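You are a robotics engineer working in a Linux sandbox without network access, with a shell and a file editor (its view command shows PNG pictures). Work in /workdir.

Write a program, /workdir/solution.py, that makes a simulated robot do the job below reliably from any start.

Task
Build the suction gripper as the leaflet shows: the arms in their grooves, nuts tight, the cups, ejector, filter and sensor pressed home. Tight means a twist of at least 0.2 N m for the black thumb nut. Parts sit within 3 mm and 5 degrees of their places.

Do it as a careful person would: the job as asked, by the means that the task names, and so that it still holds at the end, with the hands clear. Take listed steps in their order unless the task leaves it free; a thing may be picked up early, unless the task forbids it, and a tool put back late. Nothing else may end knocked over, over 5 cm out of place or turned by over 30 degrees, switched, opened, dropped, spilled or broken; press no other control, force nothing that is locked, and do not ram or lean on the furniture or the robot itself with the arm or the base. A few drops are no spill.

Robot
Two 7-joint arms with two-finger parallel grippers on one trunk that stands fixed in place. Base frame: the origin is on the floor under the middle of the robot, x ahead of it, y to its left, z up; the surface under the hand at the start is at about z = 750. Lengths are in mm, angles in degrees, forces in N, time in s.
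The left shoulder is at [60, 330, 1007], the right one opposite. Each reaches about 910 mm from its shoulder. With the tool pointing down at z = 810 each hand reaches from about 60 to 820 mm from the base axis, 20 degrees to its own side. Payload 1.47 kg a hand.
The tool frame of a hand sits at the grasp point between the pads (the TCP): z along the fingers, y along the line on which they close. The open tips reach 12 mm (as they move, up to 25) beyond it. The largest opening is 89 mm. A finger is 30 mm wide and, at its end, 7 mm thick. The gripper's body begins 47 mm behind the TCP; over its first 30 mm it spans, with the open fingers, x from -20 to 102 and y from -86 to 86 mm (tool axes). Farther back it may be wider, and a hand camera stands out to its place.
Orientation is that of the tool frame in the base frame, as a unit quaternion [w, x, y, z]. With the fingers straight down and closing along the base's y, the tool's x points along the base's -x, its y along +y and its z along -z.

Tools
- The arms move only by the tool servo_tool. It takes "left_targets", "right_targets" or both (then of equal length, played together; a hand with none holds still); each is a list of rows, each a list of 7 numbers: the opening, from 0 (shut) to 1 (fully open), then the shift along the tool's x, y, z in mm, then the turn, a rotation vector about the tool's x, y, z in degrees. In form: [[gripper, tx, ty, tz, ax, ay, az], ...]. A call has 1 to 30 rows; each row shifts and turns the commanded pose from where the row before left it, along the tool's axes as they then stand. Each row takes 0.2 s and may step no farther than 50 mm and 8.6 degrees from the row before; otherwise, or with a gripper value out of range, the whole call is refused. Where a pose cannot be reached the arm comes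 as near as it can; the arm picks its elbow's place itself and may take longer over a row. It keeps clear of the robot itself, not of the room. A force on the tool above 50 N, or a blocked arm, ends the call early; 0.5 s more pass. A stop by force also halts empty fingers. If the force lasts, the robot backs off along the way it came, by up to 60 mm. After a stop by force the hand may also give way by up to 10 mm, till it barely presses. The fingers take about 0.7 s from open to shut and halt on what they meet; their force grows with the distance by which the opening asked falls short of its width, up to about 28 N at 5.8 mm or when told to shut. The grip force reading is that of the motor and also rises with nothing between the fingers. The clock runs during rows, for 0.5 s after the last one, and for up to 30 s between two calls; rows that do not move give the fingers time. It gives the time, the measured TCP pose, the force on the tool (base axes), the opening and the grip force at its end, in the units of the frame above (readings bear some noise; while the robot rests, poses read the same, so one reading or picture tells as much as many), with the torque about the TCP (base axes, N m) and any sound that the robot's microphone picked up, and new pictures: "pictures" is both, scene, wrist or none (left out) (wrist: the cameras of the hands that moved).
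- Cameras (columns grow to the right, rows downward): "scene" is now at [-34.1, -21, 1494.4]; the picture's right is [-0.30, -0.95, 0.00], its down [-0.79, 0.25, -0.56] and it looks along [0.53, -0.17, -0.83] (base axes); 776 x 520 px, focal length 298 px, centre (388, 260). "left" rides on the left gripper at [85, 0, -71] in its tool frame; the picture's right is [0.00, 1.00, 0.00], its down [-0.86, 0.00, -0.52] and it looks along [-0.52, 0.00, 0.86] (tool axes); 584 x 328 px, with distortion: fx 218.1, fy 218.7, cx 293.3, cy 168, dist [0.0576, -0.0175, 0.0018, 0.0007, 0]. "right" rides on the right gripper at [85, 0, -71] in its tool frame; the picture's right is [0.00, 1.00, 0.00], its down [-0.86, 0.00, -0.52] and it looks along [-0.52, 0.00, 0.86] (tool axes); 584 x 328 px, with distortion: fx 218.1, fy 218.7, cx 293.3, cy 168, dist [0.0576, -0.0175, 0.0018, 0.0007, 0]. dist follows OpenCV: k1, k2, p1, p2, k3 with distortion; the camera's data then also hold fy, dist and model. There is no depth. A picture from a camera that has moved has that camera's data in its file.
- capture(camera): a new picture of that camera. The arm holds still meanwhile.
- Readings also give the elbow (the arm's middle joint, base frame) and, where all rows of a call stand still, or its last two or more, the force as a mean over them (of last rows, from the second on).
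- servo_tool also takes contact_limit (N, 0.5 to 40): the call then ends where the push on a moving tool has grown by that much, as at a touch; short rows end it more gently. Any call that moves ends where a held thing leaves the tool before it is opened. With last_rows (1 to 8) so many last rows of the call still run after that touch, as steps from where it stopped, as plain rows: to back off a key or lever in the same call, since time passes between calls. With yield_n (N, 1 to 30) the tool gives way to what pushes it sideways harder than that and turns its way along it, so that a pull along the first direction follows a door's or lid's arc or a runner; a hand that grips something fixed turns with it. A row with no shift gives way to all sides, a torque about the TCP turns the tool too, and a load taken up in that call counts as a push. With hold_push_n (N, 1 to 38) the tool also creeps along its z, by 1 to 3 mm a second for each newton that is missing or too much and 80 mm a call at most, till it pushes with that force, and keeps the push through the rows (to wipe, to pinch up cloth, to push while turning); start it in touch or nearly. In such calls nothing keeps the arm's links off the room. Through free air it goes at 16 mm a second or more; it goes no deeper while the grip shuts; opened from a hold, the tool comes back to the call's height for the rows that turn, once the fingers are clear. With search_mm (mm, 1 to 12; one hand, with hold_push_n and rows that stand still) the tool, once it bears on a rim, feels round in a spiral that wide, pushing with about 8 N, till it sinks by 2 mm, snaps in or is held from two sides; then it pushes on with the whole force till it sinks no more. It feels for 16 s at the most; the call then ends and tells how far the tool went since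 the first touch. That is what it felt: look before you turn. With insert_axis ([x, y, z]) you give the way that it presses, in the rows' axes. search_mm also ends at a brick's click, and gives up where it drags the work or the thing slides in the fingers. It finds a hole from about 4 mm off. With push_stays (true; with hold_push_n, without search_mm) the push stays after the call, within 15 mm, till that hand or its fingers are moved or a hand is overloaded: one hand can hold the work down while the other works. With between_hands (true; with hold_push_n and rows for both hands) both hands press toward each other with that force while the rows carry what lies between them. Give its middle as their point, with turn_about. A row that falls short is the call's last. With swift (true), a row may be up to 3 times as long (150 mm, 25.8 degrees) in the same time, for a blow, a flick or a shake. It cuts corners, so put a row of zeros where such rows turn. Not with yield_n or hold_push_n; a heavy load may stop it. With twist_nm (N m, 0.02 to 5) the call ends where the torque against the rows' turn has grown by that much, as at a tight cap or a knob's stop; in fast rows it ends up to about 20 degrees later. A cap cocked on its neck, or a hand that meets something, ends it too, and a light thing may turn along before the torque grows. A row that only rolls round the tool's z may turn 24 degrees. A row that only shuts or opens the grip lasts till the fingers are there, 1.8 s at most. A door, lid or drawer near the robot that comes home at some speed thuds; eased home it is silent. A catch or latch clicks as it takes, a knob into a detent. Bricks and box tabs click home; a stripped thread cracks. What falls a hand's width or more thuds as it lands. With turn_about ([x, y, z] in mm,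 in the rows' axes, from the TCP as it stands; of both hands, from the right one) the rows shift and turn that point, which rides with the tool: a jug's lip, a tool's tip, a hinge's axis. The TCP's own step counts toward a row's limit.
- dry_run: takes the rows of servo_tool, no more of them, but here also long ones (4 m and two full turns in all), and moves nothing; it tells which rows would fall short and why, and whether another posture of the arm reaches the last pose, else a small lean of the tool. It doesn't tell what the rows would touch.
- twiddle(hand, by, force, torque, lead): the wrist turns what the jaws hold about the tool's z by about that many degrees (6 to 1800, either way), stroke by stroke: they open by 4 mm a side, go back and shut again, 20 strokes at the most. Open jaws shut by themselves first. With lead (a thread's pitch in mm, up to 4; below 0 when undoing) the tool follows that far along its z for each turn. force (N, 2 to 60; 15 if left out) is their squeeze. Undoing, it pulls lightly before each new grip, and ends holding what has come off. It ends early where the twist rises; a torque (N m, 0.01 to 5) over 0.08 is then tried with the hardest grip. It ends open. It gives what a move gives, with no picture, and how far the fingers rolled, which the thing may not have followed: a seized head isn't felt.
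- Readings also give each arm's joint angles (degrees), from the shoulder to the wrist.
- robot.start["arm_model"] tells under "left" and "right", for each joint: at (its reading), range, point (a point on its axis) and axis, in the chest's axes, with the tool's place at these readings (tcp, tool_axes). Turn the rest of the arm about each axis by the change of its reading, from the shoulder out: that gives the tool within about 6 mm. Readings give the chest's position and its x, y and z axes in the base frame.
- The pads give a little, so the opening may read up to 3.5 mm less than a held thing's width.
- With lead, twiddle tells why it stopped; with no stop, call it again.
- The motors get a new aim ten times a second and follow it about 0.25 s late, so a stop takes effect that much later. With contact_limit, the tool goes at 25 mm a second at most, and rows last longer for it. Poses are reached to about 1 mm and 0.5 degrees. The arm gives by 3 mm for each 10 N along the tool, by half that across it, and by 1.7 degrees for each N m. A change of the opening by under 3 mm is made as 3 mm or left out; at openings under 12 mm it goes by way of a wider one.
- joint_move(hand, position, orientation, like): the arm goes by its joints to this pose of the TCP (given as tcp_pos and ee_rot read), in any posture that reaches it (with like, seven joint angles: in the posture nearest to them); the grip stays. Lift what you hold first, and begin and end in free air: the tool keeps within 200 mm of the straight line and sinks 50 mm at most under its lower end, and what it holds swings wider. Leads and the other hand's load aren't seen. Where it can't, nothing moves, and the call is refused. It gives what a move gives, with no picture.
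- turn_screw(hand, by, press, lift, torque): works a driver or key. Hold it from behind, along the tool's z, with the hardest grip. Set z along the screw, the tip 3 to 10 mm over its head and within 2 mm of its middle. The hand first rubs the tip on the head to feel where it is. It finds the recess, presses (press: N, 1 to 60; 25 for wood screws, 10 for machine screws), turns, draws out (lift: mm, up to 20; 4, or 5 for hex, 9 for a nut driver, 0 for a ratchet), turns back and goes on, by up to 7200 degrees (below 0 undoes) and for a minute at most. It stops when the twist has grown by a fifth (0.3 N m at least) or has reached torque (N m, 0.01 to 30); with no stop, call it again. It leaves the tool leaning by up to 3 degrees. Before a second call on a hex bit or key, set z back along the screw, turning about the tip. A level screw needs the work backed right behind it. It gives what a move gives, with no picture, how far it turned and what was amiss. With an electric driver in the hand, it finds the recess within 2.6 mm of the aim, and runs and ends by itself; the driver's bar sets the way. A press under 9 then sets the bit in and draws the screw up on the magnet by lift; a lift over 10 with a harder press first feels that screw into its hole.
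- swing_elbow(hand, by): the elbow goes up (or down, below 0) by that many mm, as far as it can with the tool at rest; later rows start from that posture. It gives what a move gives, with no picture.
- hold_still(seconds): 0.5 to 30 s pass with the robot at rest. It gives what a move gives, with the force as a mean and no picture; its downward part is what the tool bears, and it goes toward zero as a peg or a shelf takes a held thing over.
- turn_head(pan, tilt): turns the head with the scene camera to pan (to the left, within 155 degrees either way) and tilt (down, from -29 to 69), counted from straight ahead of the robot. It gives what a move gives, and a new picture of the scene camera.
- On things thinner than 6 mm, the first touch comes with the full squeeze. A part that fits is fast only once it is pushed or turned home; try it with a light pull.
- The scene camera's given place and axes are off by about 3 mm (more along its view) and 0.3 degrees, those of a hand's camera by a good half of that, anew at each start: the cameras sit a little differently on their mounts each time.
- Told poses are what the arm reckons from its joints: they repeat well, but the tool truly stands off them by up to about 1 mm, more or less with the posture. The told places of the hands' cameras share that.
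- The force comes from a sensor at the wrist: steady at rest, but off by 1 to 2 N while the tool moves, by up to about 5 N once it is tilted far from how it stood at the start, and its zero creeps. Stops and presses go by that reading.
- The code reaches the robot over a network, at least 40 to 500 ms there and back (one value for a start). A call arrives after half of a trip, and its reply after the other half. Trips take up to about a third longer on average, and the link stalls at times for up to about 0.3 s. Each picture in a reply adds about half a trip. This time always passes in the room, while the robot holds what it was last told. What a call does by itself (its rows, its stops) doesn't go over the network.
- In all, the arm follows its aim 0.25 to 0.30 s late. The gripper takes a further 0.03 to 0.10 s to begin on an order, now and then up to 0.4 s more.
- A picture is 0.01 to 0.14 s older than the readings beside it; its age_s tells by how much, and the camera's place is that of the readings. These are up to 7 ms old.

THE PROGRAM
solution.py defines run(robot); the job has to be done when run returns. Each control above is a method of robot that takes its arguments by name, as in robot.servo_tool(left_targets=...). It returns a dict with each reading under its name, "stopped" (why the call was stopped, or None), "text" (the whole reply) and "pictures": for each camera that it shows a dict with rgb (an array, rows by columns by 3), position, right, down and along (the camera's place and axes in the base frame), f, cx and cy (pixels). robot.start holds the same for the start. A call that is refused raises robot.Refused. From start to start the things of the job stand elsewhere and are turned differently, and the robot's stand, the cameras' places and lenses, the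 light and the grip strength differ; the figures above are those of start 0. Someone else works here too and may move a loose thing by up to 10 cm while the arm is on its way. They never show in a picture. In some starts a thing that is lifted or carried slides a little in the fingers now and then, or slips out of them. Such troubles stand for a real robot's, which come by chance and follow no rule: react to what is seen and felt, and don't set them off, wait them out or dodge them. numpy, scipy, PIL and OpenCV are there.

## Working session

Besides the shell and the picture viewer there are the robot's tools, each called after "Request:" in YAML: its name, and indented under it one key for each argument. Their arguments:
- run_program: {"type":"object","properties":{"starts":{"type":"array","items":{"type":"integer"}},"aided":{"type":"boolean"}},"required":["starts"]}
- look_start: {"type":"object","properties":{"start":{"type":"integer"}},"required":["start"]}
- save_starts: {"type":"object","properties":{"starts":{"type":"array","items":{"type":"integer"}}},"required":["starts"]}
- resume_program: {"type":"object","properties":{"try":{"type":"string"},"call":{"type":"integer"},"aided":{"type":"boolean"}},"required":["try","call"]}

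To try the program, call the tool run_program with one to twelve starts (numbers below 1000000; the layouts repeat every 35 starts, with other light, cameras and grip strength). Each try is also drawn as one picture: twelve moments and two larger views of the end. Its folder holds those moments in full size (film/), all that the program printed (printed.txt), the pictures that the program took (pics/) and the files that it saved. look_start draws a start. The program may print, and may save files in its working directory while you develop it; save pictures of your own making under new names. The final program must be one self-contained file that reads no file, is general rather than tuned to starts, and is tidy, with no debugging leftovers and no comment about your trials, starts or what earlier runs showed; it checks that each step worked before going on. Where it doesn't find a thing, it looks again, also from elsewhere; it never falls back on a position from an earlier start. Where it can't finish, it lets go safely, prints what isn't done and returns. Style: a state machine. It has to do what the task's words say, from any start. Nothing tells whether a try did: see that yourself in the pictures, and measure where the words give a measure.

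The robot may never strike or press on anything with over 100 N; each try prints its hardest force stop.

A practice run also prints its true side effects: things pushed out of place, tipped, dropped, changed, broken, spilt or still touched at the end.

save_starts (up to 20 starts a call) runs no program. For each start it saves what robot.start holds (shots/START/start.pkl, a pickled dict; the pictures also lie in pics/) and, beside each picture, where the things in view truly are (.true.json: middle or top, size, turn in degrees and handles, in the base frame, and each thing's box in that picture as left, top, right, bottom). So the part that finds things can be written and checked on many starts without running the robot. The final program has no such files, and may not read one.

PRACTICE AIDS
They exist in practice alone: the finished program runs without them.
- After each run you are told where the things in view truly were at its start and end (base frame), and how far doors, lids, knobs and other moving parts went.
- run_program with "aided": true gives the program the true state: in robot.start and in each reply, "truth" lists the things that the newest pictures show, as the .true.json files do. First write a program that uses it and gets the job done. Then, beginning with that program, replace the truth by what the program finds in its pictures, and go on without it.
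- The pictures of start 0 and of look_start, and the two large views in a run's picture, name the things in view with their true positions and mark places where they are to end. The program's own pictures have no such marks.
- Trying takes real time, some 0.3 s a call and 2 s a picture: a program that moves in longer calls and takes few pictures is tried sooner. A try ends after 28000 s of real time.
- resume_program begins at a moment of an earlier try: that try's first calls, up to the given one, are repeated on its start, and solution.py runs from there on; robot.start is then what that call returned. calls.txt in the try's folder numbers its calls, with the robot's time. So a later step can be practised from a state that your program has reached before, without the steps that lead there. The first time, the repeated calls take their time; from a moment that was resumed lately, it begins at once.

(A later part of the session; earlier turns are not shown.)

Request:
run_program:
  starts: [26,61,96,131,166,201]
  aided: true

```text
start 26: the program ran to its end; ended at 319 s after 83 calls; force stops 0; side effects: none; picture: runs/009_start26/film.png
truly, at the start (base frame, mm): long silver arm middle [655.0, 250.0, 788.0], turned -90.0 degrees; short black arm middle [655.0, 188.0, 788.0], turned -90.0 degrees; long silver arm middle [655.0, 126.0, 788.0], turned -90.0 degrees; black thumb nut middle [478.0, 112.0, 767.0], turned 50.0 degrees; blue bellows cup middle [664.0, -291.0, 774.0], turned -50.0 degrees; blue bellows cup middle [790.0, -13.0, 766.0], turned 91.0 degrees; black thumb nut middle [505.0, 235.0, 767.0], turned 141.0 degrees; orange flat cup middle [584.0, -310.0, 770.0], turned -1.0 degrees; orange flat cup middle [773.0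, -460.0, 762.0], turned -49.0 degrees; black thumb nut middle [493.0, 42.0, 767.0], turned 8.0 degrees; blue bellows cup middle [696.0, -424.0, 774.0], turned 142.0 degrees; blue bellows cup middle [634.0, -405.0, 774.0], turned -33.0 degrees; red ejector middle [656.0, -239.0, 767.0], turned 158.0 degrees; white filter middle [521.0, -121.0, 769.0], turned 4.0 degrees; green vacuum sensor middle [441.0, -225.0, 762.0], turned 12.0 degrees; white antistatic t-shirt middle [598.0, -571.0, 793.0], its own corners (two of the hem, then the upper outer ends) [[473.0, -577.0, 759.0], [618.0, -554.0, 752.0], [501.0, -676.0, 753.0], [516.0, -508.0, 751.0]], the middle of its top edge [725.0, -599.0, 763.0], 13% lying open
truly, at the end (base frame, mm): long silver arm middle [657.0, 249.0, 788.0], turned -90.0 degrees; short black arm middle [655.0, 188.0, 788.0], turned -90.0 degrees; long silver arm middle [655.0, 126.0, 788.0], turned -90.0 degrees; black thumb nut middle [478.0, 112.0, 767.0], turned 50.0 degrees; blue bellows cup middle [557.0, 17.0, 771.0], turned -21.0 degrees; blue bellows cup middle [790.0, -13.0, 766.0], turned 91.0 degrees; black thumb nut middle [639.0, 42.0, 848.0], turned 139.0 degrees; black thumb nut middle [493.0, 42.0, 767.0], turned 8.0 degrees; blue bellows cup middle [730.0, 17.0, 771.0], turned -14.0 degrees; red ejector middle [657.0, -237.0, 767.0], turned 68.0 degrees; white filter middle [521.0, -119.0, 769.0], turned 93.0 degrees; gripper body middle [640.0, -70.0, 805.0], turned -90.0 degrees; gripper kitting board middle [610.0, -70.0, 760.0], turned -90.0 degrees; gripper leaflet middle [924.0, -79.0, 883.0], turned -90.0 degrees; folded white t-shirt middle [627.0, 484.0, 779.0], turned -89.0 degrees
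9 0.03 0.07] w 25.5 gf 3.7  
servo_tool right T1.0/1.8 p [709.1  39.1 882.4] d [ 1.16  0.62 -0.8 ] [0.03 0.01 0.07] F [ 0.3 -0.7  0.5] M [0.08 0.09 0.08] w 25.5 gf 3.4  
servo_tool right T1.1/1.7 p [709.   39.2 881.5] d [ 1.17  1.   -0.2 ] [0.03 0.01 0.07] F [-0.1 -0.9  0.5] M [0.11 0.04 0.07] w 25.5 gf 3.6  
servo_tool right T1.0/2.0 p [708.9  38.3 880.4] d [1.15 0.47 0.2 ] [0.03 0.01 0.07] F [ 0.4 -0.7  0.4] M [0.08 0.08 0.07] w 25.5 gf 3.6  
servo_tool right T1.0/1.5 p [708.9  37.9 878.1] d [ 1.11 -0.21 -0.6 ] [0.03 0.01 0.07] F [ 0.  -0.6  0.6] M [0.07 0.05 0.06] w 25.5 gf 3.6  
servo_tool right T1.1/1.8 p [709.2  39.1 877.1] d [ 1.41  0.42 -0.1 ] [0.03 0.01 0.07] F [-0.1 -0.7  0.4] M [0.07 0.03 0.06] w 25.5 gf 3.3  
servo_tool right T1.0/1.8 p [708.2  39.4 875.2] d [ 0.63  1.   -0.5 ] [0.03 0.01 0.07] F [ 0.  -0.8  0.4] M [0.09 0.04 0.08] w 25.5 gf 4.6  
servo_tool right T1.0/2.0 p [708.8  38.1 873.8] d [ 0.74  0.2  -0.4 ] [0.03 0.01 0.07] F [ 0.2 -0.5  0.1] M [0.06 0.05 0.06] w 25.5 gf 3.8  
servo_tool right T1.1/1.8 p [709.2  39.3 872.7] d [ 1.05  0.96 -0.  ] [0.03 0.01 0.07] F [ 0.1 -0.6  0.3] M [0.08 0.06 0.07] w 25.5 gf 3.7  
servo_tool right T1.0/1.7 p [708.8  38.1 870.8] d [ 0.85  0.17 -0.4 ] [0.03 0.01 0.07] F [ 0.5 -0.4  0.2] M [0.04 0.09 0.06] w 25.5 gf 3.7  
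  depth push [  0.53  -0.36 -35.4 ]
    cup2push blue bellows cup [719.0, 41.0, 851.0] -34.0 3 [834.0, 867.0]
servo_tool right T1.5/2.3 p [709.9  38.9 870.9] d [ 1.1  0.8 -0.4] [0.03 0.01 0.07] F [ 0.3 -0.9  0.5] M [0.11 0.08 0.08] w 25.5 gf 4.2  
servo_tool right T1.3/3.0 p [709.9  38.9 870.9] d [ 1.1  0.8 -0.4] [0.03 0.01 0.07] F [ 0.3 -0.8  0.5] M [0.09 0.08 0.08] w 44.8 gf 0.1  
servo_tool right T1.2/3.9 p [709.4  38.5 929.9] d [ 0.6  0.4 -1.4] [-0.1   0.1   0.05] F [ 0.1 -1.   0.2] M [0.11 0.03 0.09] w 44.8 gf 0.0  
  depth free [ 1.13  0.04 23.7 ]
servo_tool right T2.0/2.6 p [718.9  42.8 932.6] d [ 0.9  0.8 -0.4] [0.03 0.01 0.07] F [ 0.1 -0.8  0.2] M [0.09 0.03 0.07] w 9.4 gf 0.1  
servo_tool right T3.9/5.5 p [718.7  43.  902.9] d [ 0.7  1.  -0.1] [0.03 0.01 0.07] F [ 0.1 -1.   0.5] M [0.11 0.05 0.08] w 9.4 gf 0.0  
  press touch [  0.7   1.  -15.1]
servo_tool right T6.8/9.4 p [719.6  43.3 880.3] d [ 1.6  1.3 -0.7] [0.03 0.01 0.07] F [ 0.1 -1.   0.4] M [0.13 0.04 0.09] w 9.4 gf 0.1  
  pressed [  1.6   1.3 -37.7]
servo_tool right T1.8/2.4 p [720.4  42.8 940.6] d [ 2.4  0.8 -0.4] [0.03 0.01 0.07] F [ 0.2 -0.5  0.5] M [0.04 0.07 0.06] w 44.8 gf 0.1  
  depth end [12.13  4.34 34.4 ]

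start 61: the program ran to its end; ended at 302 s after 67 calls; force stops 0; side effects: none; picture: runs/009_start61/film.png
truly, at the start (base frame, mm): long silver arm middle [655.0, 250.0, 788.0], turned -90.0 degrees; short black arm middle [655.0, 188.0, 788.0], turned -90.0 degrees; long silver arm middle [655.0, 126.0, 788.0], turned -90.0 degrees; black thumb nut middle [478.0, 112.0, 767.0], turned 50.0 degrees; blue bellows cup middle [664.0, -291.0, 774.0], turned -50.0 degrees; blue bellows cup middle [790.0, -13.0, 766.0], turned 91.0 degrees; black thumb nut middle [505.0, 235.0, 767.0], turned 141.0 degrees; orange flat cup middle [584.0, -310.0, 770.0], turned -1.0 degrees; orange flat cup middle [773.0, -460.0, 762.0], turned -49.0 degrees; black thumb nut middle [493.0, 42.0, 767.0], turned 8.0 degrees; blue bellows cup middle [696.0, -424.0, 774.0], turned 142.0 degrees; blue bellows cup middle [634.0, -405.0, 774.0], turned -33.0 degrees; red ejector middle [656.0, -239.0, 767.0], turned 158.0 degrees; white filter middle [521.0, -121.0, 769.0], turned 4.0 degrees; green vacuum sensor middle [441.0, -225.0, 762.0], turned 12.0 degrees; folded white t-shirt middle [627.0, 484.0, 779.0], turned -89.0 degrees
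truly, at the end (base frame, mm): long silver arm middle [640.0, 42.0, 847.0], turned -90.0 degrees; short black arm middle [655.0, 188.0, 788.0], turned -90.0 degrees; long silver arm middle [655.0, 126.0, 788.0], turned -90.0 degrees; black thumb nut middle [478.0, 112.0, 767.0], turned 50.0 degrees; blue bellows cup middle [538.0, 43.0, 774.0], turned -127.0 degrees; blue bellows cup middle [790.0, -13.0, 766.0], turned 91.0 degrees; black thumb nut middle [640.0, 42.0, 848.0], turned 115.0 degrees; black thumb nut middle [493.0, 42.0, 767.0], turned 8.0 degrees; blue bellows cup middle [784.0, 72.0, 770.0], turned -81.0 degrees; red ejector middle [657.0, -236.0, 767.0], turned 68.0 degrees; white filter middle [521.0, -118.0, 769.0], turned 93.0 degrees; gripper body middle [640.0, -70.0, 805.0], turned -90.0 degrees; gripper kitting board middle [610.0, -70.0, 760.0], turned -90.0 degrees; gripper leaflet middle [924.0, -79.0, 883.0], turned -90.0 degrees; folded white t-shirt middle [627.0, 484.0, 779.0], turned -89.0 degrees
9.1  37.4 930.6] d [ 0.83 -1.06 -0.6 ] [ 0.05  0.04 -0.06] F [ 0.   0.2 -0.4] M [-0.03 -0.02 -0.02] w 20.3 gf 27.8  
servo_tool right T2.1/4.8 p [708.8  38.6 911.5] d [ 0.53  0.14 -0.7 ] [0.03 0.01 0.07] F [0.1 0.2 0.1] M [-0.03  0.01 -0.01] w 29.1 gf 28.2  
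  depth over [0.53 0.14 5.3 ]
    cup2over blue bellows cup [719.0, 42.0, 891.0] -33.0 1 [875.0, 908.0]
servo_tool right T4.0/8.3 p [708.7  39.5 904.5] d [ 0.43  1.04 12.3 ] [ 0.05  0.04 -0.06] F [-0.3  1.   1.2] M [-0.02  0.01 -0.01] w 29.1 gf 27.6 stopped in row 11 (right hand): the force on the tool changed by as much as was asked; the commanded pose now lies on the row's line, as far along as the tool got stopped in row 11 (right hand): the force on the tool changed by as much as was asked; the commanded pose now lies on the row's line, as far along as the tool got
  depth touch [ 0.43  1.04 -1.7 ]
    cup2touch blue bellows cup [718.0, 43.0, 884.0] -33.0 1 [868.0, 901.0]
servo_tool right T4.2/11.9 p [709.6  39.6 903.9] d [0.9 0.1 7.4] [0.11 0.02 0.02] F [-0.2  1.3  1.5] M [ 0.01 -0.04 -0.02] w 29.1 gf 28.4 stopped in row 11 (right hand): the force on the tool changed by as much as was asked; the commanded pose now lies on the row's line, as far along as the tool got stopped in row 11 (right hand): the force on the tool changed by as much as was asked; the commanded pose now lies on the row's line, as far along as the tool got
  depth push [ 1.33  1.14 -2.3 ]
    cup2push blue bellows cup [719.0, 43.0, 883.0] -33.0 2 [867.0, 900.0]
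servo_tool right T2.5/5.4 p [709.4  38.7 903.2] d [-0.2 -0.9 -0.7] [-0.09 -0.15 -0.01] F [ 0.   0.5 -0.2] M [-0.06 -0.01 -0.04] w 44.7 gf 0.1  
servo_tool right T1.7/2.6 p [709.1  39.  963. ] d [-0.5 -0.6 -0.9] [-0.   -0.14  0.13] F [0.  0.3 0.1] M [-0.05  0.   -0.02] w 44.5 gf 0.2  
  depth free [ 0.83  0.54 56.8 ]
servo_tool right T2.6/2.8 p [716.8  41.  932.3] d [-1.2 -1.  -0.7] [-0.01 -0.22 -0.07] F [ 0.1  0.4 -0.3] M [-0.04 -0.01 -0.03] w 9.1 gf 0.0  
servo_tool right T4.1/5.4 p [717.7  41.1 902.8] d [-0.3 -0.9 -0.2] [-0.03 -0.11 -0.07] F [-0.2  0.1 -0.2] M [-0.01 -0.05 -0.01] w 9.1 gf 0.1  
  press touch [ -0.3  -0.9 -15.2]
servo_tool right T7.1/13.4 p [718.4  42.7 889.5] d [0.4 0.7 8.5] [ 0.2  -0.3   0.08] F [-6.8 -1.7 11.6] M [-0.1   0.22 -0.01] w 9.6 gf 0.7  
  pressed [  0.4   0.7 -28.5]
servo_tool right T1.7/4.4 p [718.9  42.  940.4] d [ 0.9  0.  -0.6] [-0.19 -0.14  0.13] F [-0.2  0.2 -0.3] M [-0.01 -0.04 -0.03] w 44.7 gf 0.1  
  depth end [10.63  3.54 34.2 ]

start 96: the program ran to its end; ended at 285 s after 77 calls; force stops 0; side effects: none; picture: runs/009_start96/film.png
truly, at the start (base frame, mm): long silver arm middle [655.0, 250.0, 788.0], turned -90.0 degrees; short black arm middle [655.0, 188.0, 788.0], turned -90.0 degrees; long silver arm middle [655.0, 126.0, 788.0], turned -90.0 degrees; black thumb nut middle [478.0, 112.0, 767.0], turned 50.0 degrees; blue bellows cup middle [664.0, -291.0, 774.0], turned -50.0 degrees; blue bellows cup middle [790.0, -13.0, 766.0], turned 91.0 degrees; black thumb nut middle [505.0, 235.0, 767.0], turned 141.0 degrees; orange flat cup middle [584.0, -310.0, 770.0], turned -1.0 degrees; orange flat cup middle [773.0, -460.0, 762.0], turned -49.0 degrees; black thumb nut middle [493.0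, 42.0, 767.0], turned 8.0 degrees; blue bellows cup middle [696.0, -424.0, 774.0], turned 142.0 degrees; blue bellows cup middle [634.0, -405.0, 774.0], turned -33.0 degrees; red ejector middle [656.0, -239.0, 767.0], turned 158.0 degrees; white filter middle [521.0, -121.0, 769.0], turned 4.0 degrees; green vacuum sensor middle [441.0, -225.0, 762.0], turned 12.0 degrees; gripper body middle [640.0, -70.0, 805.0], turned -90.0 degrees
truly, at the end (base frame, mm): long silver arm middle [655.0, 250.0, 788.0], turned -90.0 degrees; short black arm middle [641.0, -70.0, 847.0], turned -90.0 degrees; long silver arm middle [655.0, 126.0, 788.0], turned -90.0 degrees; black thumb nut middle [478.0, 112.0, 767.0], turned 50.0 degrees; blue bellows cup middle [664.0, -291.0, 774.0], turned -50.0 degrees; blue bellows cup middle [790.0, -13.0, 766.0], turned 91.0 degrees; black thumb nut middle [640.0, -70.0, 848.0], turned 111.0 degrees; orange flat cup middle [591.0, -70.0, 873.0], turned -1.0 degrees; orange flat cup middle [690.0, -69.0, 874.0], turned -49.0 degrees; black thumb nut middle [493.0, 42.0, 767.0], turned 8.0 degrees; blue bellows cup middle [696.0, -424.0, 774.0], turned 142.0 degrees; blue bellows cup middle [634.0, -405.0, 774.0], turned -33.0 degrees; red ejector middle [657.0, -236.0, 767.0], turned 68.0 degrees; white filter middle [521.0, -123.0, 769.0], turned -86.0 degrees; green vacuum sensor middle [441.0, -225.0, 762.0], turned 101.0 degrees; gripper body middle [640.0, -70.0, 805.0], turned -90.0 degrees
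 [-2.  -0.4  6.1] M [ 0.02  0.02 -0.01] w 34.7 gf 15.3  
servo_tool right T0.8/2.6 p [682.1 -71.1 901. ] d [0.48 0.11 5.5 ] [ 0.12 -0.24  0.02] F [-2.5 -0.6  7.9] M [ 0.01  0.02 -0.01] w 34.7 gf 15.9  
servo_tool right T0.8/2.6 p [682.2 -71.5 900. ] d [ 0.9  -0.23  6.  ] [ 0.13 -0.47 -0.1 ] F [-0.3  0.1  8.3] M [ 0.03 -0.09  0.  ] w 34.7 gf 15.7  
servo_tool right T0.8/2.9 p [682.  -71.3 899.5] d [ 0.87 -0.32  7.  ] [ 0.13 -0.47 -0.1 ] F [-0.5  0.1  9.2] M [ 0.03 -0.07  0.  ] w 34.7 gf 16.2  
  depth push [-1.66 -1.3  -8.17]
    cup2push orange flat cup [690.0, -69.0, 874.0] -49.0 8 [858.0, 890.0]
servo_tool right T0.8/3.1 p [682.3 -71.3 899.6] d [ 0.3  0.  -0.4] [0. 0. 0.] F [ 1.6  0.3 -0.7] M [ 0.   -0.06  0.  ] w 34.7 gf 15.9  
servo_tool right T1.0/2.3 p [682.6 -71.3 900.4] d [0.6 0.  0.4] [0. 0. 0.] F [ 0.3 -0.1 -0.2] M [ 0.03  0.01 -0.01] w 44.9 gf 0.0  
servo_tool right T1.1/1.7 p [682.4 -71.7 959.8] d [ 0.4 -0.4 -0.2] [0. 0. 0.] F [-0.3  0.3 -0.3] M [-0.04 -0.05 -0.03] w 44.9 gf 0.0  
  depth free [-1.26 -1.7  52.13]
    cup2free orange flat cup [690.0, -69.0, 874.0] -49.0 7 [859.0, 890.0]
servo_tool right T1.2/1.8 p [687.6 -70.1 938.9] d [-2.4 -0.1 12.9] [ 0.   -5.96  0.34] F [ 0.   0.1 -0.1] M [ 0.01 -0.03 -0.02] w 9.2 gf 0.1  
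servo_tool right T3.7/6.0 p [690.3 -70.5 912. ] d [ 0.3 -0.5 16. ] [ 0.   -5.96  0.34] F [ 0.  -0.2  0.4] M [ 0.   -0.03 -0.02] w 9.2 gf 0.4 stopped in row 15 (right hand): the force on the tool changed by as much as was asked; the commanded pose now lies on the row's line, as far along as the tool got stopped in row 15 (right hand): the force on the tool changed by as much as was asked; the commanded pose now lies on the row's line, as far along as the tool got
  press touch [ 0.3 -0.5  1. ]
servo_tool right T6.6/22.2 p [689.9 -70.9 911.8] d [-0.4 -0.4 21.8] [0.46 0.   0.02] F [ 0.  -0.3  1.6] M [-0.02  0.01 -0.02] w 9.2 gf 0.1 stopped in row 30 (right hand): the force on the tool changed by as much as was asked; the commanded pose now lies on the row's line, as far along as the tool got stopped in row 30 (right hand): the force on the tool changed by as much as was asked; the commanded pose now lies on the row's line, as far along as the tool got
  pressed [-0.1 -0.9  0.8]
servo_tool right T1.0/3.0 p [689.5 -70.1 941. ] d [ -0.4   0.8 -30.8] [-0.69 -0.    0.08] F [-0.1 -0.1  0.1] M [ 0.03 -0.04  0.  ] w 44.4 gf 0.0  
  depth end [ 5.84 -0.1  33.33]
    cup2end orange flat cup [690.0, -69.0, 874.0] -49.0 5 [859.0, 889.0]

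start 131: the program ran to its end; ended at 268 s after 67 calls; force stops 0; side effects: none; picture: runs/009_start131/film.png
truly, at the start (base frame, mm): long silver arm middle [655.0, 250.0, 788.0], turned -90.0 degrees; short black arm middle [655.0, 188.0, 788.0], turned -90.0 degrees; long silver arm middle [655.0, 126.0, 788.0], turned -90.0 degrees; black thumb nut middle [478.0, 112.0, 767.0], turned 50.0 degrees; blue bellows cup middle [664.0, -291.0, 774.0], turned -50.0 degrees; blue bellows cup middle [790.0, -13.0, 766.0], turned 91.0 degrees; black thumb nut middle [505.0, 235.0, 767.0], turned 141.0 degrees; orange flat cup middle [584.0, -310.0, 770.0], turned -1.0 degrees; orange flat cup middle [773.0, -460.0, 762.0], turned -49.0 degrees; black thumb nut middle [493.0, 42.0, 767.0], turned 8.0 degrees; blue bellows cup middle [696.0, -424.0, 774.0], turned 142.0 degrees; blue bellows cup middle [634.0, -405.0, 774.0], turned -33.0 degrees; red ejector middle [656.0, -239.0, 767.0], turned 158.0 degrees; white filter middle [521.0, -121.0, 769.0], turned 4.0 degrees; green vacuum sensor middle [441.0, -225.0, 762.0], turned 12.0 degrees; gripper body middle [640.0, -70.0, 805.0], turned -90.0 degrees
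truly, at the end (base frame, mm): long silver arm middle [655.0, 250.0, 788.0], turned -90.0 degrees; short black arm middle [640.0, -70.0, 847.0], turned -90.0 degrees; long silver arm middle [655.0, 126.0, 788.0], turned -90.0 degrees; black thumb nut middle [478.0, 112.0, 767.0], turned 50.0 degrees; blue bellows cup middle [664.0, -291.0, 774.0], turned -50.0 degrees; blue bellows cup middle [790.0, -13.0, 766.0], turned 91.0 degrees; black thumb nut middle [640.0, -70.0, 848.0], turned 115.0 degrees; orange flat cup middle [738.0, 18.0, 770.0], turned -153.0 degrees; black thumb nut middle [493.0, 42.0, 767.0], turned 8.0 degrees; blue bellows cup middle [696.0, -424.0, 774.0], turned 142.0 degrees; blue bellows cup middle [634.0, -405.0, 774.0], turned -33.0 degrees; red ejector middle [657.0, -237.0, 767.0], turned 68.0 degrees; white filter middle [521.0, -118.0, 769.0], turned 93.0 degrees; gripper body middle [640.0, -70.0, 805.0], turned -90.0 degrees; gripper kitting board middle [610.0, -70.0, 760.0], turned -90.0 degrees; gripper leaflet middle [924.0, -79.0, 883.0], turned -90.0 degrees
.5/6.3 p [684.1 -72.9 932.7] d [ 0.44 -2.9   0.03] [-0.13 -0.06  0.1 ] F [-0.2 -0.2  0. ] M [ 0.02 -0.03  0.01] w 31.2 gf 3.6  
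servo_tool right T1.7/5.3 p [683.9 -70.6 913.2] d [ 0.24 -0.6  -0.47] [-0.13 -0.06  0.1 ] F [ 0.1 -0.4  0. ] M [0.04 0.02 0.01] w 34.8 gf 13.1  
  depth over [ 0.24 -0.6   5.53]
    cup2over orange flat cup [691.0, -70.0, 887.0] -50.0 1 [874.0, 900.0]
servo_tool right T3.2/7.7 p [683.5 -70.5 905.7] d [-0.16 -0.5  12.03] [-0.13 -0.06  0.1 ] F [ 0.2 -0.3  1.3] M [ 0.04 -0.01  0.02] w 34.8 gf 13.1 stopped in row 12 (right hand): the force on the tool changed by as much as was asked; the commanded pose now lies on the row's line, as far along as the tool got stopped in row 12 (right hand): the force on the tool changed by as much as was asked; the commanded pose now lies on the row's line, as far along as the tool got
  depth touch [-0.16 -0.5  -1.97]
    cup2touch orange flat cup [690.0, -70.0, 880.0] -50.0 2 [867.0, 893.0]
servo_tool right T3.1/7.7 p [684.5 -70.4 905.3] d [1.  0.1 7.6] [0. 0. 0.] F [ 0.3 -0.3  1.8] M [ 0.04 -0.05  0.02] w 34.8 gf 13.1 stopped in row 11 (right hand): the force on the tool changed by as much as was asked; the commanded pose now lies on the row's line, as far along as the tool got stopped in row 11 (right hand): the force on the tool changed by as much as was asked; the commanded pose now lies on the row's line, as far along as the tool got
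  depth push [ 0.84 -0.4  -2.37]
    cup2push orange flat cup [690.0, -70.0, 880.0] -50.0 3 [866.0, 893.0]
servo_tool right T1.4/3.6 p [683.1 -70.1 904.1] d [-1.4  0.3 -1.2] [0. 0. 0.] F [-0.2 -0.4  0.3] M [ 0.04 -0.02  0.02] w 44.9 gf 0.0  
servo_tool right T1.1/3.0 p [683.3 -71.3 964.2] d [-1.2 -0.9 -1.1] [ 0.02 -0.   -0.11] F [ 0.1 -0.5  0. ] M [0.05 0.   0.02] w 44.9 gf 0.0  
  depth free [-0.36 -1.3  56.53]
servo_tool right T1.4/3.3 p [686.6 -70.2 940.9] d [-3.4 -0.2 14.9] [ 0.   -6.07  0.23] F [-0.1 -0.2  0.1] M [ 0.04 -0.01  0.01] w 9.6 gf 0.0  
servo_tool right T3.7/4.5 p [689.3 -70.7 911.7] d [-0.7 -0.7 15.7] [ 0.11 -6.07  0.23] F [-0.3 -0.4  0.2] M [ 0.05 -0.04  0.01] w 9.6 gf 0.2  
  press touch [-0.7 -0.7  0.7]
servo_tool right T6.7/6.8 p [691.7 -69.9 890.5] d [ 1.7  0.1 16.5] [ 0.11 -6.07  0.23] F [-0.1 -0.4  0.1] M [ 0.06 -0.01  0.01] w 9.6 gf 0.0  
  pressed [  1.7   0.1 -20.5]
servo_tool right T1.1/1.4 p [685.  -70.5 949.3] d [-5.  -0.5 15.3] [ 0.   -6.19  0.11] F [ 0.  -0.3 -0.1] M [ 0.04 -0.02  0.01] w 44.9 gf 0.1  
  depth end [ 1.34 -0.5  41.63]

start 166: the program ran to its end; ended at 178 s after 72 calls; force stops 0; side effects: none; picture: runs/009_start166/film.png
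truly, at the start (base frame, mm): long silver arm middle [655.0, 250.0, 788.0], turned -90.0 degrees; short black arm middle [655.0, 188.0, 788.0], turned -90.0 degrees; long silver arm middle [655.0, 126.0, 788.0], turned -90.0 degrees; black thumb nut middle [478.0, 112.0, 767.0], turned 50.0 degrees; blue bellows cup middle [664.0, -291.0, 774.0], turned -50.0 degrees; blue bellows cup middle [790.0, -13.0, 766.0], turned 91.0 degrees; black thumb nut middle [505.0, 235.0, 767.0], turned 141.0 degrees; orange flat cup middle [584.0, -310.0, 770.0], turned -1.0 degrees; orange flat cup middle [773.0, -460.0, 762.0], turned -49.0 degrees; black thumb nut middle [493.0, 42.0, 767.0], turned 8.0 degrees; blue bellows cup middle [696.0, -424.0, 774.0], turned 142.0 degrees; blue bellows cup middle [634.0, -405.0, 774.0], turned -33.0 degrees; red ejector middle [656.0, -239.0, 767.0], turned 158.0 degrees; white filter middle [521.0, -121.0, 769.0], turned 4.0 degrees; green vacuum sensor middle [441.0, -225.0, 762.0], turned 12.0 degrees; gripper body middle [640.0, -70.0, 805.0], turned -90.0 degrees
truly, at the end (base frame, mm): long silver arm middle [655.0, 250.0, 788.0], turned -90.0 degrees; short black arm middle [655.0, 188.0, 788.0], turned -90.0 degrees; long silver arm middle [655.0, 126.0, 788.0], turned -90.0 degrees; black thumb nut middle [478.0, 112.0, 767.0], turned 50.0 degrees; blue bellows cup middle [664.0, -291.0, 774.0], turned -50.0 degrees; blue bellows cup middle [790.0, -13.0, 766.0], turned 91.0 degrees; black thumb nut middle [505.0, 235.0, 767.0], turned 141.0 degrees; orange flat cup middle [584.0, -310.0, 770.0], turned -1.0 degrees; orange flat cup middle [773.0, -460.0, 762.0], turned -49.0 degrees; black thumb nut middle [493.0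, 42.0, 767.0], turned 8.0 degrees; blue bellows cup middle [696.0, -424.0, 774.0], turned 142.0 degrees; blue bellows cup middle [634.0, -405.0, 774.0], turned -33.0 degrees; red ejector middle [655.0, -242.0, 767.0], turned -112.0 degrees; white filter middle [614.0, -14.0, 847.0], turned 177.0 degrees; green vacuum sensor middle [567.0, -232.0, 770.0], turned 147.0 degrees; gripper body middle [640.0, -70.0, 805.0], turned -90.0 degrees
.4 -262.7  947.7] d [-0.2 -0.4 -0.7] [ 0.69 -0.06  0.46] F [-0.2 -0.2 -0.5] M [ 0.03 -0.04  0.  ] w 26.5 gf 27.9  
    sensorheld2 green vacuum sensor [553.0, -263.0, 915.0] -180.0 13 [895.0, 935.0]
servo_tool right T2.4/3.4 p [ 549.2 -260.   947.1] d [ -90.8 -134.    33.7] [ 1.17 -0.02  0.33] F [-0.3 -0.4 -0.4] M [ 0.04 -0.06 -0.01] w 26.5 gf 28.2  
servo_tool right T1.1/1.8 p [ 549.7 -259.7  914.6] d [ -90.3 -133.7   35.2] [ 1.24 -0.28  0.43] F [-0.6  0.   0.1] M [-0.02 -0.09 -0.02] w 26.5 gf 27.9  
  depth over [ -90.3 -133.7   41.2]
    sensorover green vacuum sensor [554.0, -260.0, 881.0] -180.0 13 [861.0, 901.0]
servo_tool right T5.5/7.5 p [ 547.6 -259.8  893.7] d [ -92.4 -133.8   34.3] [ 1.15 -0.14  0.32] F [ 0.   0.1 -0.4] M [-0.01 -0.01  0.  ] w 26.5 gf 28.3  
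  depth touch [ -92.4 -133.8   20.3]
    sensortouch green vacuum sensor [553.0, -260.0, 861.0] -180.0 13 [841.0, 881.0]
servo_tool right T13.4/19.2 p [ 549.9 -248.   827.9] d [ -90.1 -122.   -31.5] [ 1.6  -0.22  0.32] F [0.1 0.  0.1] M [-0.01  0.    0.  ] w 26.5 gf 27.8  
  depth search [ -90.1 -122.   -45.5]
    sensorsearch green vacuum sensor [555.0, -248.0, 795.0] -180.0 12 [775.0, 815.0]
servo_tool right T7.5/9.3 p [ 550.  -246.8  808. ] d [0.1 1.2 2.1] [ 0.11 -0.02 -0.  ] F [-0.3 -0.1  1.6] M [ 0.02 -0.07 -0.01] w 26.5 gf 28.0  
  depth push [ -90.  -120.8  -65.4]
    sensorpush green vacuum sensor [555.0, -246.0, 775.0] -180.0 12 [755.0, 795.0]
servo_tool right T2.0/3.4 p [ 549.6 -246.9  806.7] d [-0.3  1.1  0.8] [ 0.11 -0.02 -0.  ] F [-0.1 -0.1  0. ] M [ 0.01 -0.03 -0.01] w 43.9 gf 0.0  
servo_tool right T1.3/2.3 p [ 548.8 -246.4  867.2] d [-1.1  1.6  1.3] [ 0.09 -0.13 -0.01] F [-0.1 -0.1  0. ] M [ 0.   -0.02 -0.01] w 43.9 gf 0.0  
  depth free [ -91.2 -120.4   -6.2]
servo_tool right T2.2/2.2 p [ 549.3 -246.1  867.2] d [ -90.7 -120.1  -32.2] [ 11.89   0.23 -21.71] F [-0.3 -0.1 -0.1] M [ 0.01 -0.06 -0.02] w 0.0 gf 22.7  
servo_tool right T4.6/5.4 p [ 550.7 -240.5  837.8] d [ -89.3 -114.5  -31.6] [ 12.36   0.35 -21.72] F [ 0.  -0.2 -0.3] M [ 0.02 -0.02 -0.01] w 0.0 gf 22.0  
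  press touch [ -89.3 -114.5  -46.6]
servo_tool right T7.1/8.3 p [ 550.8 -236.5  818. ] d [ -89.2 -110.5  -29.4] [ 12.82   0.35 -21.72] F [-0.1  0.1 -0.1] M [-0.01 -0.03 -0.01] w 0.0 gf 22.5  
  pressed [ -89.2 -110.5  -66.4]
servo_tool right T1.3/2.5 p [ 549.  -247.6  876.4] d [ -91.  -121.6  -31. ] [ 12.25  -0.   -21.72] F [-0.2  0.1 -0.6] M [ 0.   -0.04 -0.01] w 44.9 gf 0.1  
  depth end [ -91.  -121.6    3. ]

start 201: the program ran to its end; ended at 116 s after 48 calls; force stops 0; side effects: none; picture: runs/009_start201/film.png
truly, at the start (base frame, mm): long silver arm middle [655.0, 250.0, 788.0], turned -90.0 degrees; short black arm middle [655.0, 188.0, 788.0], turned -90.0 degrees; long silver arm middle [655.0, 126.0, 788.0], turned -90.0 degrees; black thumb nut middle [478.0, 112.0, 767.0], turned 50.0 degrees; blue bellows cup middle [664.0, -291.0, 774.0], turned -50.0 degrees; blue bellows cup middle [790.0, -13.0, 766.0], turned 91.0 degrees; black thumb nut middle [505.0, 235.0, 767.0], turned 141.0 degrees; orange flat cup middle [584.0, -310.0, 770.0], turned -1.0 degrees; orange flat cup middle [773.0, -460.0, 762.0], turned -49.0 degrees; black thumb nut middle [493.0, 42.0, 767.0], turned 8.0 degrees; blue bellows cup middle [696.0, -424.0, 774.0], turned 142.0 degrees; blue bellows cup middle [634.0, -405.0, 774.0], turned -33.0 degrees; red ejector middle [656.0, -239.0, 767.0], turned 158.0 degrees; white filter middle [521.0, -121.0, 769.0], turned 4.0 degrees; green vacuum sensor middle [441.0, -225.0, 762.0], turned 12.0 degrees; gripper body middle [640.0, -70.0, 805.0], turned -90.0 degrees
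truly, at the end (base frame, mm): long silver arm middle [655.0, 250.0, 788.0], turned -90.0 degrees; short black arm middle [655.0, 188.0, 788.0], turned -90.0 degrees; long silver arm middle [655.0, 126.0, 788.0], turned -90.0 degrees; black thumb nut middle [478.0, 112.0, 767.0], turned 50.0 degrees; blue bellows cup middle [664.0, -291.0, 774.0], turned -50.0 degrees; blue bellows cup middle [790.0, -13.0, 766.0], turned 91.0 degrees; black thumb nut middle [505.0, 235.0, 767.0], turned 141.0 degrees; orange flat cup middle [584.0, -310.0, 770.0], turned -1.0 degrees; orange flat cup middle [773.0, -460.0, 762.0], turned -49.0 degrees; black thumb nut middle [493.0, 42.0, 767.0], turned 8.0 degrees; blue bellows cup middle [696.0, -424.0, 774.0], turned 143.0 degrees; blue bellows cup middle [634.0, -405.0, 774.0], turned -33.0 degrees; red ejector middle [657.0, -236.0, 767.0], turned 68.0 degrees; white filter middle [614.0, -14.0, 848.0], turned 174.0 degrees; green vacuum sensor middle [640.0, -126.0, 843.0], turned 177.0 degrees; gripper body middle [640.0, -70.0, 805.0], turned -90.0 degrees
[ 0.14 -0.38 -0.07] F [1.6 0.6 1.3] M [-0.06  0.13 -0.05] w 24.0 gf 28.2 stopped in row 12 (right hand): the force on the tool changed by as much as was asked; the commanded pose now lies on the row's line, as far along as the tool got stopped in row 12 (right hand): the force on the tool changed by as much as was asked; the commanded pose now lies on the row's line, as far along as the tool got
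  depth touch [-0.05 -0.2  -1.7 ]
    sensortouch green vacuum sensor [640.0, -126.0, 852.0] 177.0 1 [834.0, 869.0]
servo_tool right T6.9/19.7 p [ 623.9 -125.6  865.6] d [ 0.4  0.6 12.9] [-0.62 -0.51 -0.32] F [-5.5 -5.4 22.7] M [-0.2   0.05 -0.13] w 24.0 gf 28.0  heard: snap
  depth push [  0.35   0.4  -10.8 ]
    sensorpush green vacuum sensor [640.0, -126.0, 843.0] 177.0 1 [826.0, 860.0]
servo_tool right T2.1/4.9 p [ 623.8 -125.7  865.6] d [ 0.3  0.5 12.9] [-0.62 -0.61 -0.32] F [1.  0.4 0.6] M [-0.05  0.19 -0.05] w 44.7 gf 0.1  
servo_tool right T1.1/1.4 p [ 623.9 -126.4  912.5] d [ 0.4 -0.2 -0.2] [-0.4   0.47  0.11] F [ 0.7 -0.2  0.5] M [ 0.01  0.16 -0.01] w 44.7 gf 0.1  
  depth free [ 0.35 -0.4  36.1 ]
    sensorfree green vacuum sensor [640.0, -126.0, 843.0] 177.0 1 [826.0, 860.0]
servo_tool right T2.0/2.3 p [ 640.3 -126.2  899.5] d [ 0.3 -0.2  0.1] [-0.34  0.34  0.23] F [0.3 0.3 0.1] M [-0.05  0.05  0.  ] w 0.0 gf 20.9  
servo_tool right T2.7/4.2 p [ 640.8 -126.2  884.5] d [ 0.8 -0.2 15.1] [-0.34  0.34  0.34] F [0.2 0.  0.5] M [-0.02  0.05 -0.01] w 0.0 gf 21.0 stopped in row 10 (right hand): the force on the tool changed by as much as was asked; the commanded pose now lies on the row's line, as far along as the tool got stopped in row 10 (right hand): the force on the tool changed by as much as was asked; the commanded pose now lies on the row's line, as far along as the tool got
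  press touch [ 0.8 -0.2  0.1]
servo_tool right T5.8/16.9 p [ 640.9 -125.8  884.5] d [ 0.1  0.4 22. ] [0. 0. 0.] F [0.4 0.1 0. ] M [-0.03  0.05 -0.01] w 0.0 gf 21.7 stopped in row 26 (right hand): the force on the tool changed by as much as was asked; the commanded pose now lies on the row's line, as far along as the tool got stopped in row 26 (right hand): the force on the tool changed by as much as was asked; the commanded pose now lies on the row's line, as far along as the tool got
  pressed [0.9 0.2 0.1]
servo_tool right T1.7/3.5 p [ 640.4 -126.   944. ] d [-0.5 -0.2 -0.5] [ 0.11 -0.11 -0.11] F [0.1 0.5 0.1] M [-0.08  0.01  0.  ] w 44.7 gf 0.0  
  depth end [16.85  0.   67.6 ]
```

```bash
cd /workdir; f(){ grep -v "^$" runs/009_start$1/printed.txt | sed 's/stopped in row \([0-9]*\).*/STOP\1/; s/servo_tool [a-z]* //; s/ M \[[^]]*\]//; s/  */ /g; s/\] \[[^]]*\] F/] F/' | cut -c1-170; }; f 26 | sed -n '3,62p' | grep -v "^T.*gf 0\.[01] *$"; echo =====96; f 96 | sed -n '/cup1held/,/cup2push/p' | grep -v "^T.*gf 0\.[01] *$"
```

```text
T1.5/2.7 p [654.9 249.7 797.8] d [-0.1 -0.3 0.3] F [ 0.3 -0.1 0.1] w 19.9 gf 27.8 
T1.3/2.8 p [654.7 249.7 908.5] d [-0.3 -0.3 1. ] F [-0.5 0.1 0.2] w 0.0 gf 20.4 STOP3
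T2.0/3.3 p [639.2 41.2 891.1] d [-0.8 -0.8 -0.4] F [-0.1 -0.5 -0.2] w 0.0 gf 20.2 
T2.0/3.9 p [640.3 41.8 875.8] d [ 0.3 -0.2 21.3] F [-0.9 0.2 1.4] w 0.0 gf 19.9 STOP1
T17.4/44.7 p [639.2 38.2 875.8] d [-1.1 -3.6 0. ] F [2.9 2.6 7.7] w 0.0 gf 19.9 
T1.5/2.7 p [501.2 233. 785.6] d [-3.8 -2. -5.4] F [0.2 0.2 0.2] w 25.9 gf 27.7 
T1.4/3.7 p [501.4 232.9 912.5] d [-3.6 -2.1 -5.5] F [-0.2 0. -0.1] w 25.9 gf 28.0 
T2.1/3.3 p [636.7 39.2 912.1] d [-3.3 -2.8 -5.9] F [ 0.1 -0.1 0.1] w 25.9 gf 27.6 
T1.8/3.0 p [635.8 38.9 882.1] d [-4.2 -3.1 -5.9] F [-0.3 0. 0. ] w 25.9 gf 28.1 
T1.9/4.8 p [636. 38.9 879.3] d [-4. -3.1 8.3] F [-0.3 0.4 0.3] w 25.9 gf 28.2 STOP5
nut bottom 88.29999999999995
T8.0/24.7 p [636.3 42.7 872.4] d [ 0.3 3.8 -6.9] F [ 0.5 -0.7 0.1] w 25.9 gf 27.2 STOP4
nut bottom 81.39999999999998
twiddle left T66.4/148.1 p [639.7 42.2 868.2] d [ 3.4 -0.5 -4.2] F [-0.2 -0.1 -0.3] w 38.8 gf 0.1 fingers rolled: 1100.0 | strokes: 7
twiddle left T61.9/125.7 p [639.7 42.1 867.3] d [ 3.4 -0.6 -5.1] F [ 0. 0.4 -0.4] w 38.8 gf 0.1 fingers rolled: 900.0 | strokes: 6
twiddle left T25.2/53.2 p [639.9 43.1 867.7] d [ 3.6 0.4 -4.7] F [-0.1 -0.2 -0.4] w 38.8 gf 0.1 the twist at the wrist rose to the torque asked for fingers rolled: 138.0 
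 nutend black thumb nut [639.0, 42.0, 848.0] 139.0 0 [839.0, 858.0]
joint_move left T5.6/7.6 p [ 299.5 350.3 1049.7] d [-0.5 0.3 -0.3] F [ 0.1 -0.2 -0.5] w 44.8 gf 0.1 
joint_move right T223.8/4.2 p [ 664.5 -291. 946.7] d [0.5 0. 0.2] F [0.4 0. 0.2] w 88.9 gf 0.0 
T1.5/2.8 p [ 664.5 -290.9 826.9] d [0.5 0.1 0.4] F [ 0.4 0. -0.1] w 44.8 gf 0.2 
T1.2/2.4 p [ 664.2 -290.9 797.1] d [0.2 0.1 0.6] F [0.2 0.1 0.5] w 19.9 gf 28.2 
T1.8/4.2 p [ 663.6 -291.1 936.7] d [-0.4 -0.1 0.2] F [0. 0.2 0.3] w 19.9 gf 28.4 
 cup1held blue bellows cup [663.0, -291.0, 914.0] -50.0 1 [897.0, 930.0]
 expect bottom [ 664. -291. 898.]
T2.9/4.6 p [562.8 41.4 933.4] d [ 0.8 -0.6 -0.1] F [ 0.6 -0.3 -0.2] w 19.9 gf 27.1 
T1.0/1.8 p [561.5 42. 914.6] d [-0.5 0. 0.1] F [ 0.3 0.2 -0.4] w 19.9 gf 28.3 
 depth over [-0.5 0. 6.1]
 cup1over blue bellows cup [561.0, 42.0, 891.0] -50.0 1 [875.0, 907.0]
T5.3/7.2 p [561.7 41.6 894.2] d [-0.3 -0.4 -0.3] F [0.1 0.1 0. ] w 19.9 gf 28.0 
 depth touch [ -0.3 -0.4 -14.3]
 cup1touch blue bellows cup [561.0, 42.0, 871.0] -50.0 1 [855.0, 888.0]
T7.3/11.1 p [561.8 42.1 873.3] d [-0.2 0.1 0.8] F [ 0.1 0. -0.2] w 19.9 gf 28.1 
 depth push [ -0.2 0.1 -35.2]
 cup1push blue bellows cup [561.0, 42.0, 851.0] -50.0 1 [834.0, 867.0]
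 depth free [-0.7 0.1 24.5]
 press touch [ -0.1 0. -14.4]
 pressed [ -0.1 0.2 -35.1]
 depth end [-0.9 -0.3 33.7]
joint_move right T3.3/4.1 p [ 623.5 -408.4 943.9] d [-0.77 0.14 -0.3 ] F [-0.1 -0.6 0.6] w 44.1 gf 0.1 
T1.2/3.2 p [ 624.4 -408.5 794.9] d [0.13 0.04 0.7 ] F [-0.7 -0.4 2.4] w 25.5 gf 4.2 
T1.7/3.9 p [ 623.9 -408.3 934.2] d [-0.37 0.24 -0. ] F [ 0.1 -0.2 0.3] w 25.5 gf 3.9 
 cup2held blue bellows cup [634.0, -405.0, 914.0] -34.0 3 [897.0, 931.0]
=====96
 cup1held orange flat cup [584.0, -309.0, 910.0] -1.0 2 [897.0, 923.0]
 expect bottom [ 584. -310. 898.]
T2.1/3.5 p [590.2 -70.2 932. ] d [ 0.2 -0.2 0.5] F [ 0.1 -0.2 -0.3] w 23.7 gf 28.0 
T0.8/2.1 p [590. -69.4 913.3] d [0. 0.6 0.8] F [-0.3 -0.3 -0.1] w 30.4 gf 28.1 
 depth over [0. 0.6 6.8]
 cup1over orange flat cup [590.0, -69.0, 889.0] -1.0 2 [876.0, 902.0]
T3.1/8.8 p [590.5 -70.2 903.9] d [ 0.5 -0.2 11.4] F [0.5 0. 1.1] w 34.7 gf 27.5 STOP13
 depth touch [ 0.5 -0.2 -2.6]
 cup1touch orange flat cup [591.0, -70.0, 880.0] -1.0 2 [866.0, 893.0]
T6.7/16.7 p [591.5 -70.4 897.3] d [ 1. -0.2 15.4] F [-6.7 -4.9 21.2] w 34.7 gf 28.1 heard: snap
 depth push [ 1.5 -0.4 -9.2]
 cup1push orange flat cup [591.0, -70.0, 873.0] -1.0 2 [860.0, 887.0]
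 depth free [ 0.1 -0.3 35.7]
 cup1free orange flat cup [591.0, -70.0, 874.0] -1.0 2 [860.0, 887.0]
T2.6/4.2 p [589.7 -70. 911. ] d [-0.3 0. 15. ] F [-0.1 -0.1 0.1] w 8.7 gf 0.1 STOP10
 press touch [-0.3 0. 0. ]
T5.6/17.4 p [589.7 -69.9 910.8] d [ 0. 0.1 21.8] F [-0.7 -0.6 1.2] w 8.7 gf 0.1 STOP25
 pressed [-0.3 0.1 -0.2]
 depth end [-0.9 0. 63.7]
joint_move right T3.7/4.5 p [ 766.5 -460.9 937.1] d [-0.16 -0.9 -0.57] F [ 0. -0.4 -0.1] w 44.9 gf 0.0 
T1.2/1.5 p [ 766.7 -459.6 819.4] d [0.04 0.4 1.73] F [0.4 0.1 0.6] w 44.9 gf 0.7 
T1.2/1.6 p [ 766.5 -460.2 788.2] d [-0.16 -0.2 0.53] F [ 0. -0.1 0.1] w 31.3 gf 3.9 
T1.4/2.4 p [ 766. -460.2 926.2] d [-0.66 -0.2 -1.47] F [-0.5 0.1 -1.1] w 31.3 gf 3.6 
 cup2held orange flat cup [773.0, -458.0, 901.0] -50.0 0 [888.0, 914.0]
 expect bottom [ 773. -460. 890.]
T2.6/5.3 p [683.1 -68.2 932.9] d [-0.56 1.8 0.23] F [ 0. 0.5 -0.2] w 31.3 gf 3.1 
T0.8/3.2 p [683.6 -70.2 913.4] d [-0.06 -0.2 -0.27] F [-0.1 0. -0.1] w 33.6 gf 9.2 
 depth over [-0.06 -0.2 5.73]
 cup2over orange flat cup [689.0, -69.0, 887.0] -50.0 1 [874.0, 900.0]
T2.5/7.0 p [683.8 -69.9 908.5] d [ 0.14 0.1 14.83] F [0.1 0.2 0.5] w 34.7 gf 15.5 STOP9
 depth touch [0.14 0.1 0.83]
 cup2touch orange flat cup [689.0, -68.0, 882.0] -50.0 1 [870.0, 895.0]
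T10.5/41.7 p [682. -71.1 901.5] d [-1.8 -1.2 -7. ] F [ 0. -0.1 0.3] w 34.7 gf 16.2 STOP4
 depth search [-1.66 -1.1 -6.17]
 cup2search orange flat cup [689.0, -69.0, 876.0] -49.0 8 [861.0, 892.0]
T0.9/3.1 p [682. -71.1 901.5] d [0. 0.01 1.5 ] F [-0.4 -0.2 2. ] w 34.7 gf 15.7 
T0.8/2.5 p [682. -71.1 901.5] d [0.04 0.03 3. ] F [-1.4 -0.4 4.8] w 34.7 gf 15.5 
T0.8/2.4 p [682. -71.1 901.5] d [0.18 0.07 4.5 ] F [-2. -0.4 6.1] w 34.7 gf 15.3 
T0.8/2.6 p [682.1 -71.1 901. ] d [0.48 0.11 5.5 ] F [-2.5 -0.6 7.9] w 34.7 gf 15.9 
T0.8/2.6 p [682.2 -71.5 900. ] d [ 0.9 -0.23 6. ] F [-0.3 0.1 8.3] w 34.7 gf 15.7 
T0.8/2.9 p [682. -71.3 899.5] d [ 0.87 -0.32 7. ] F [-0.5 0.1 9.2] w 34.7 gf 16.2 
 depth push [-1.66 -1.3 -8.17]
 cup2push orange flat cup [690.0, -69.0, 874.0] -49.0 8 [858.0, 890.0]
```

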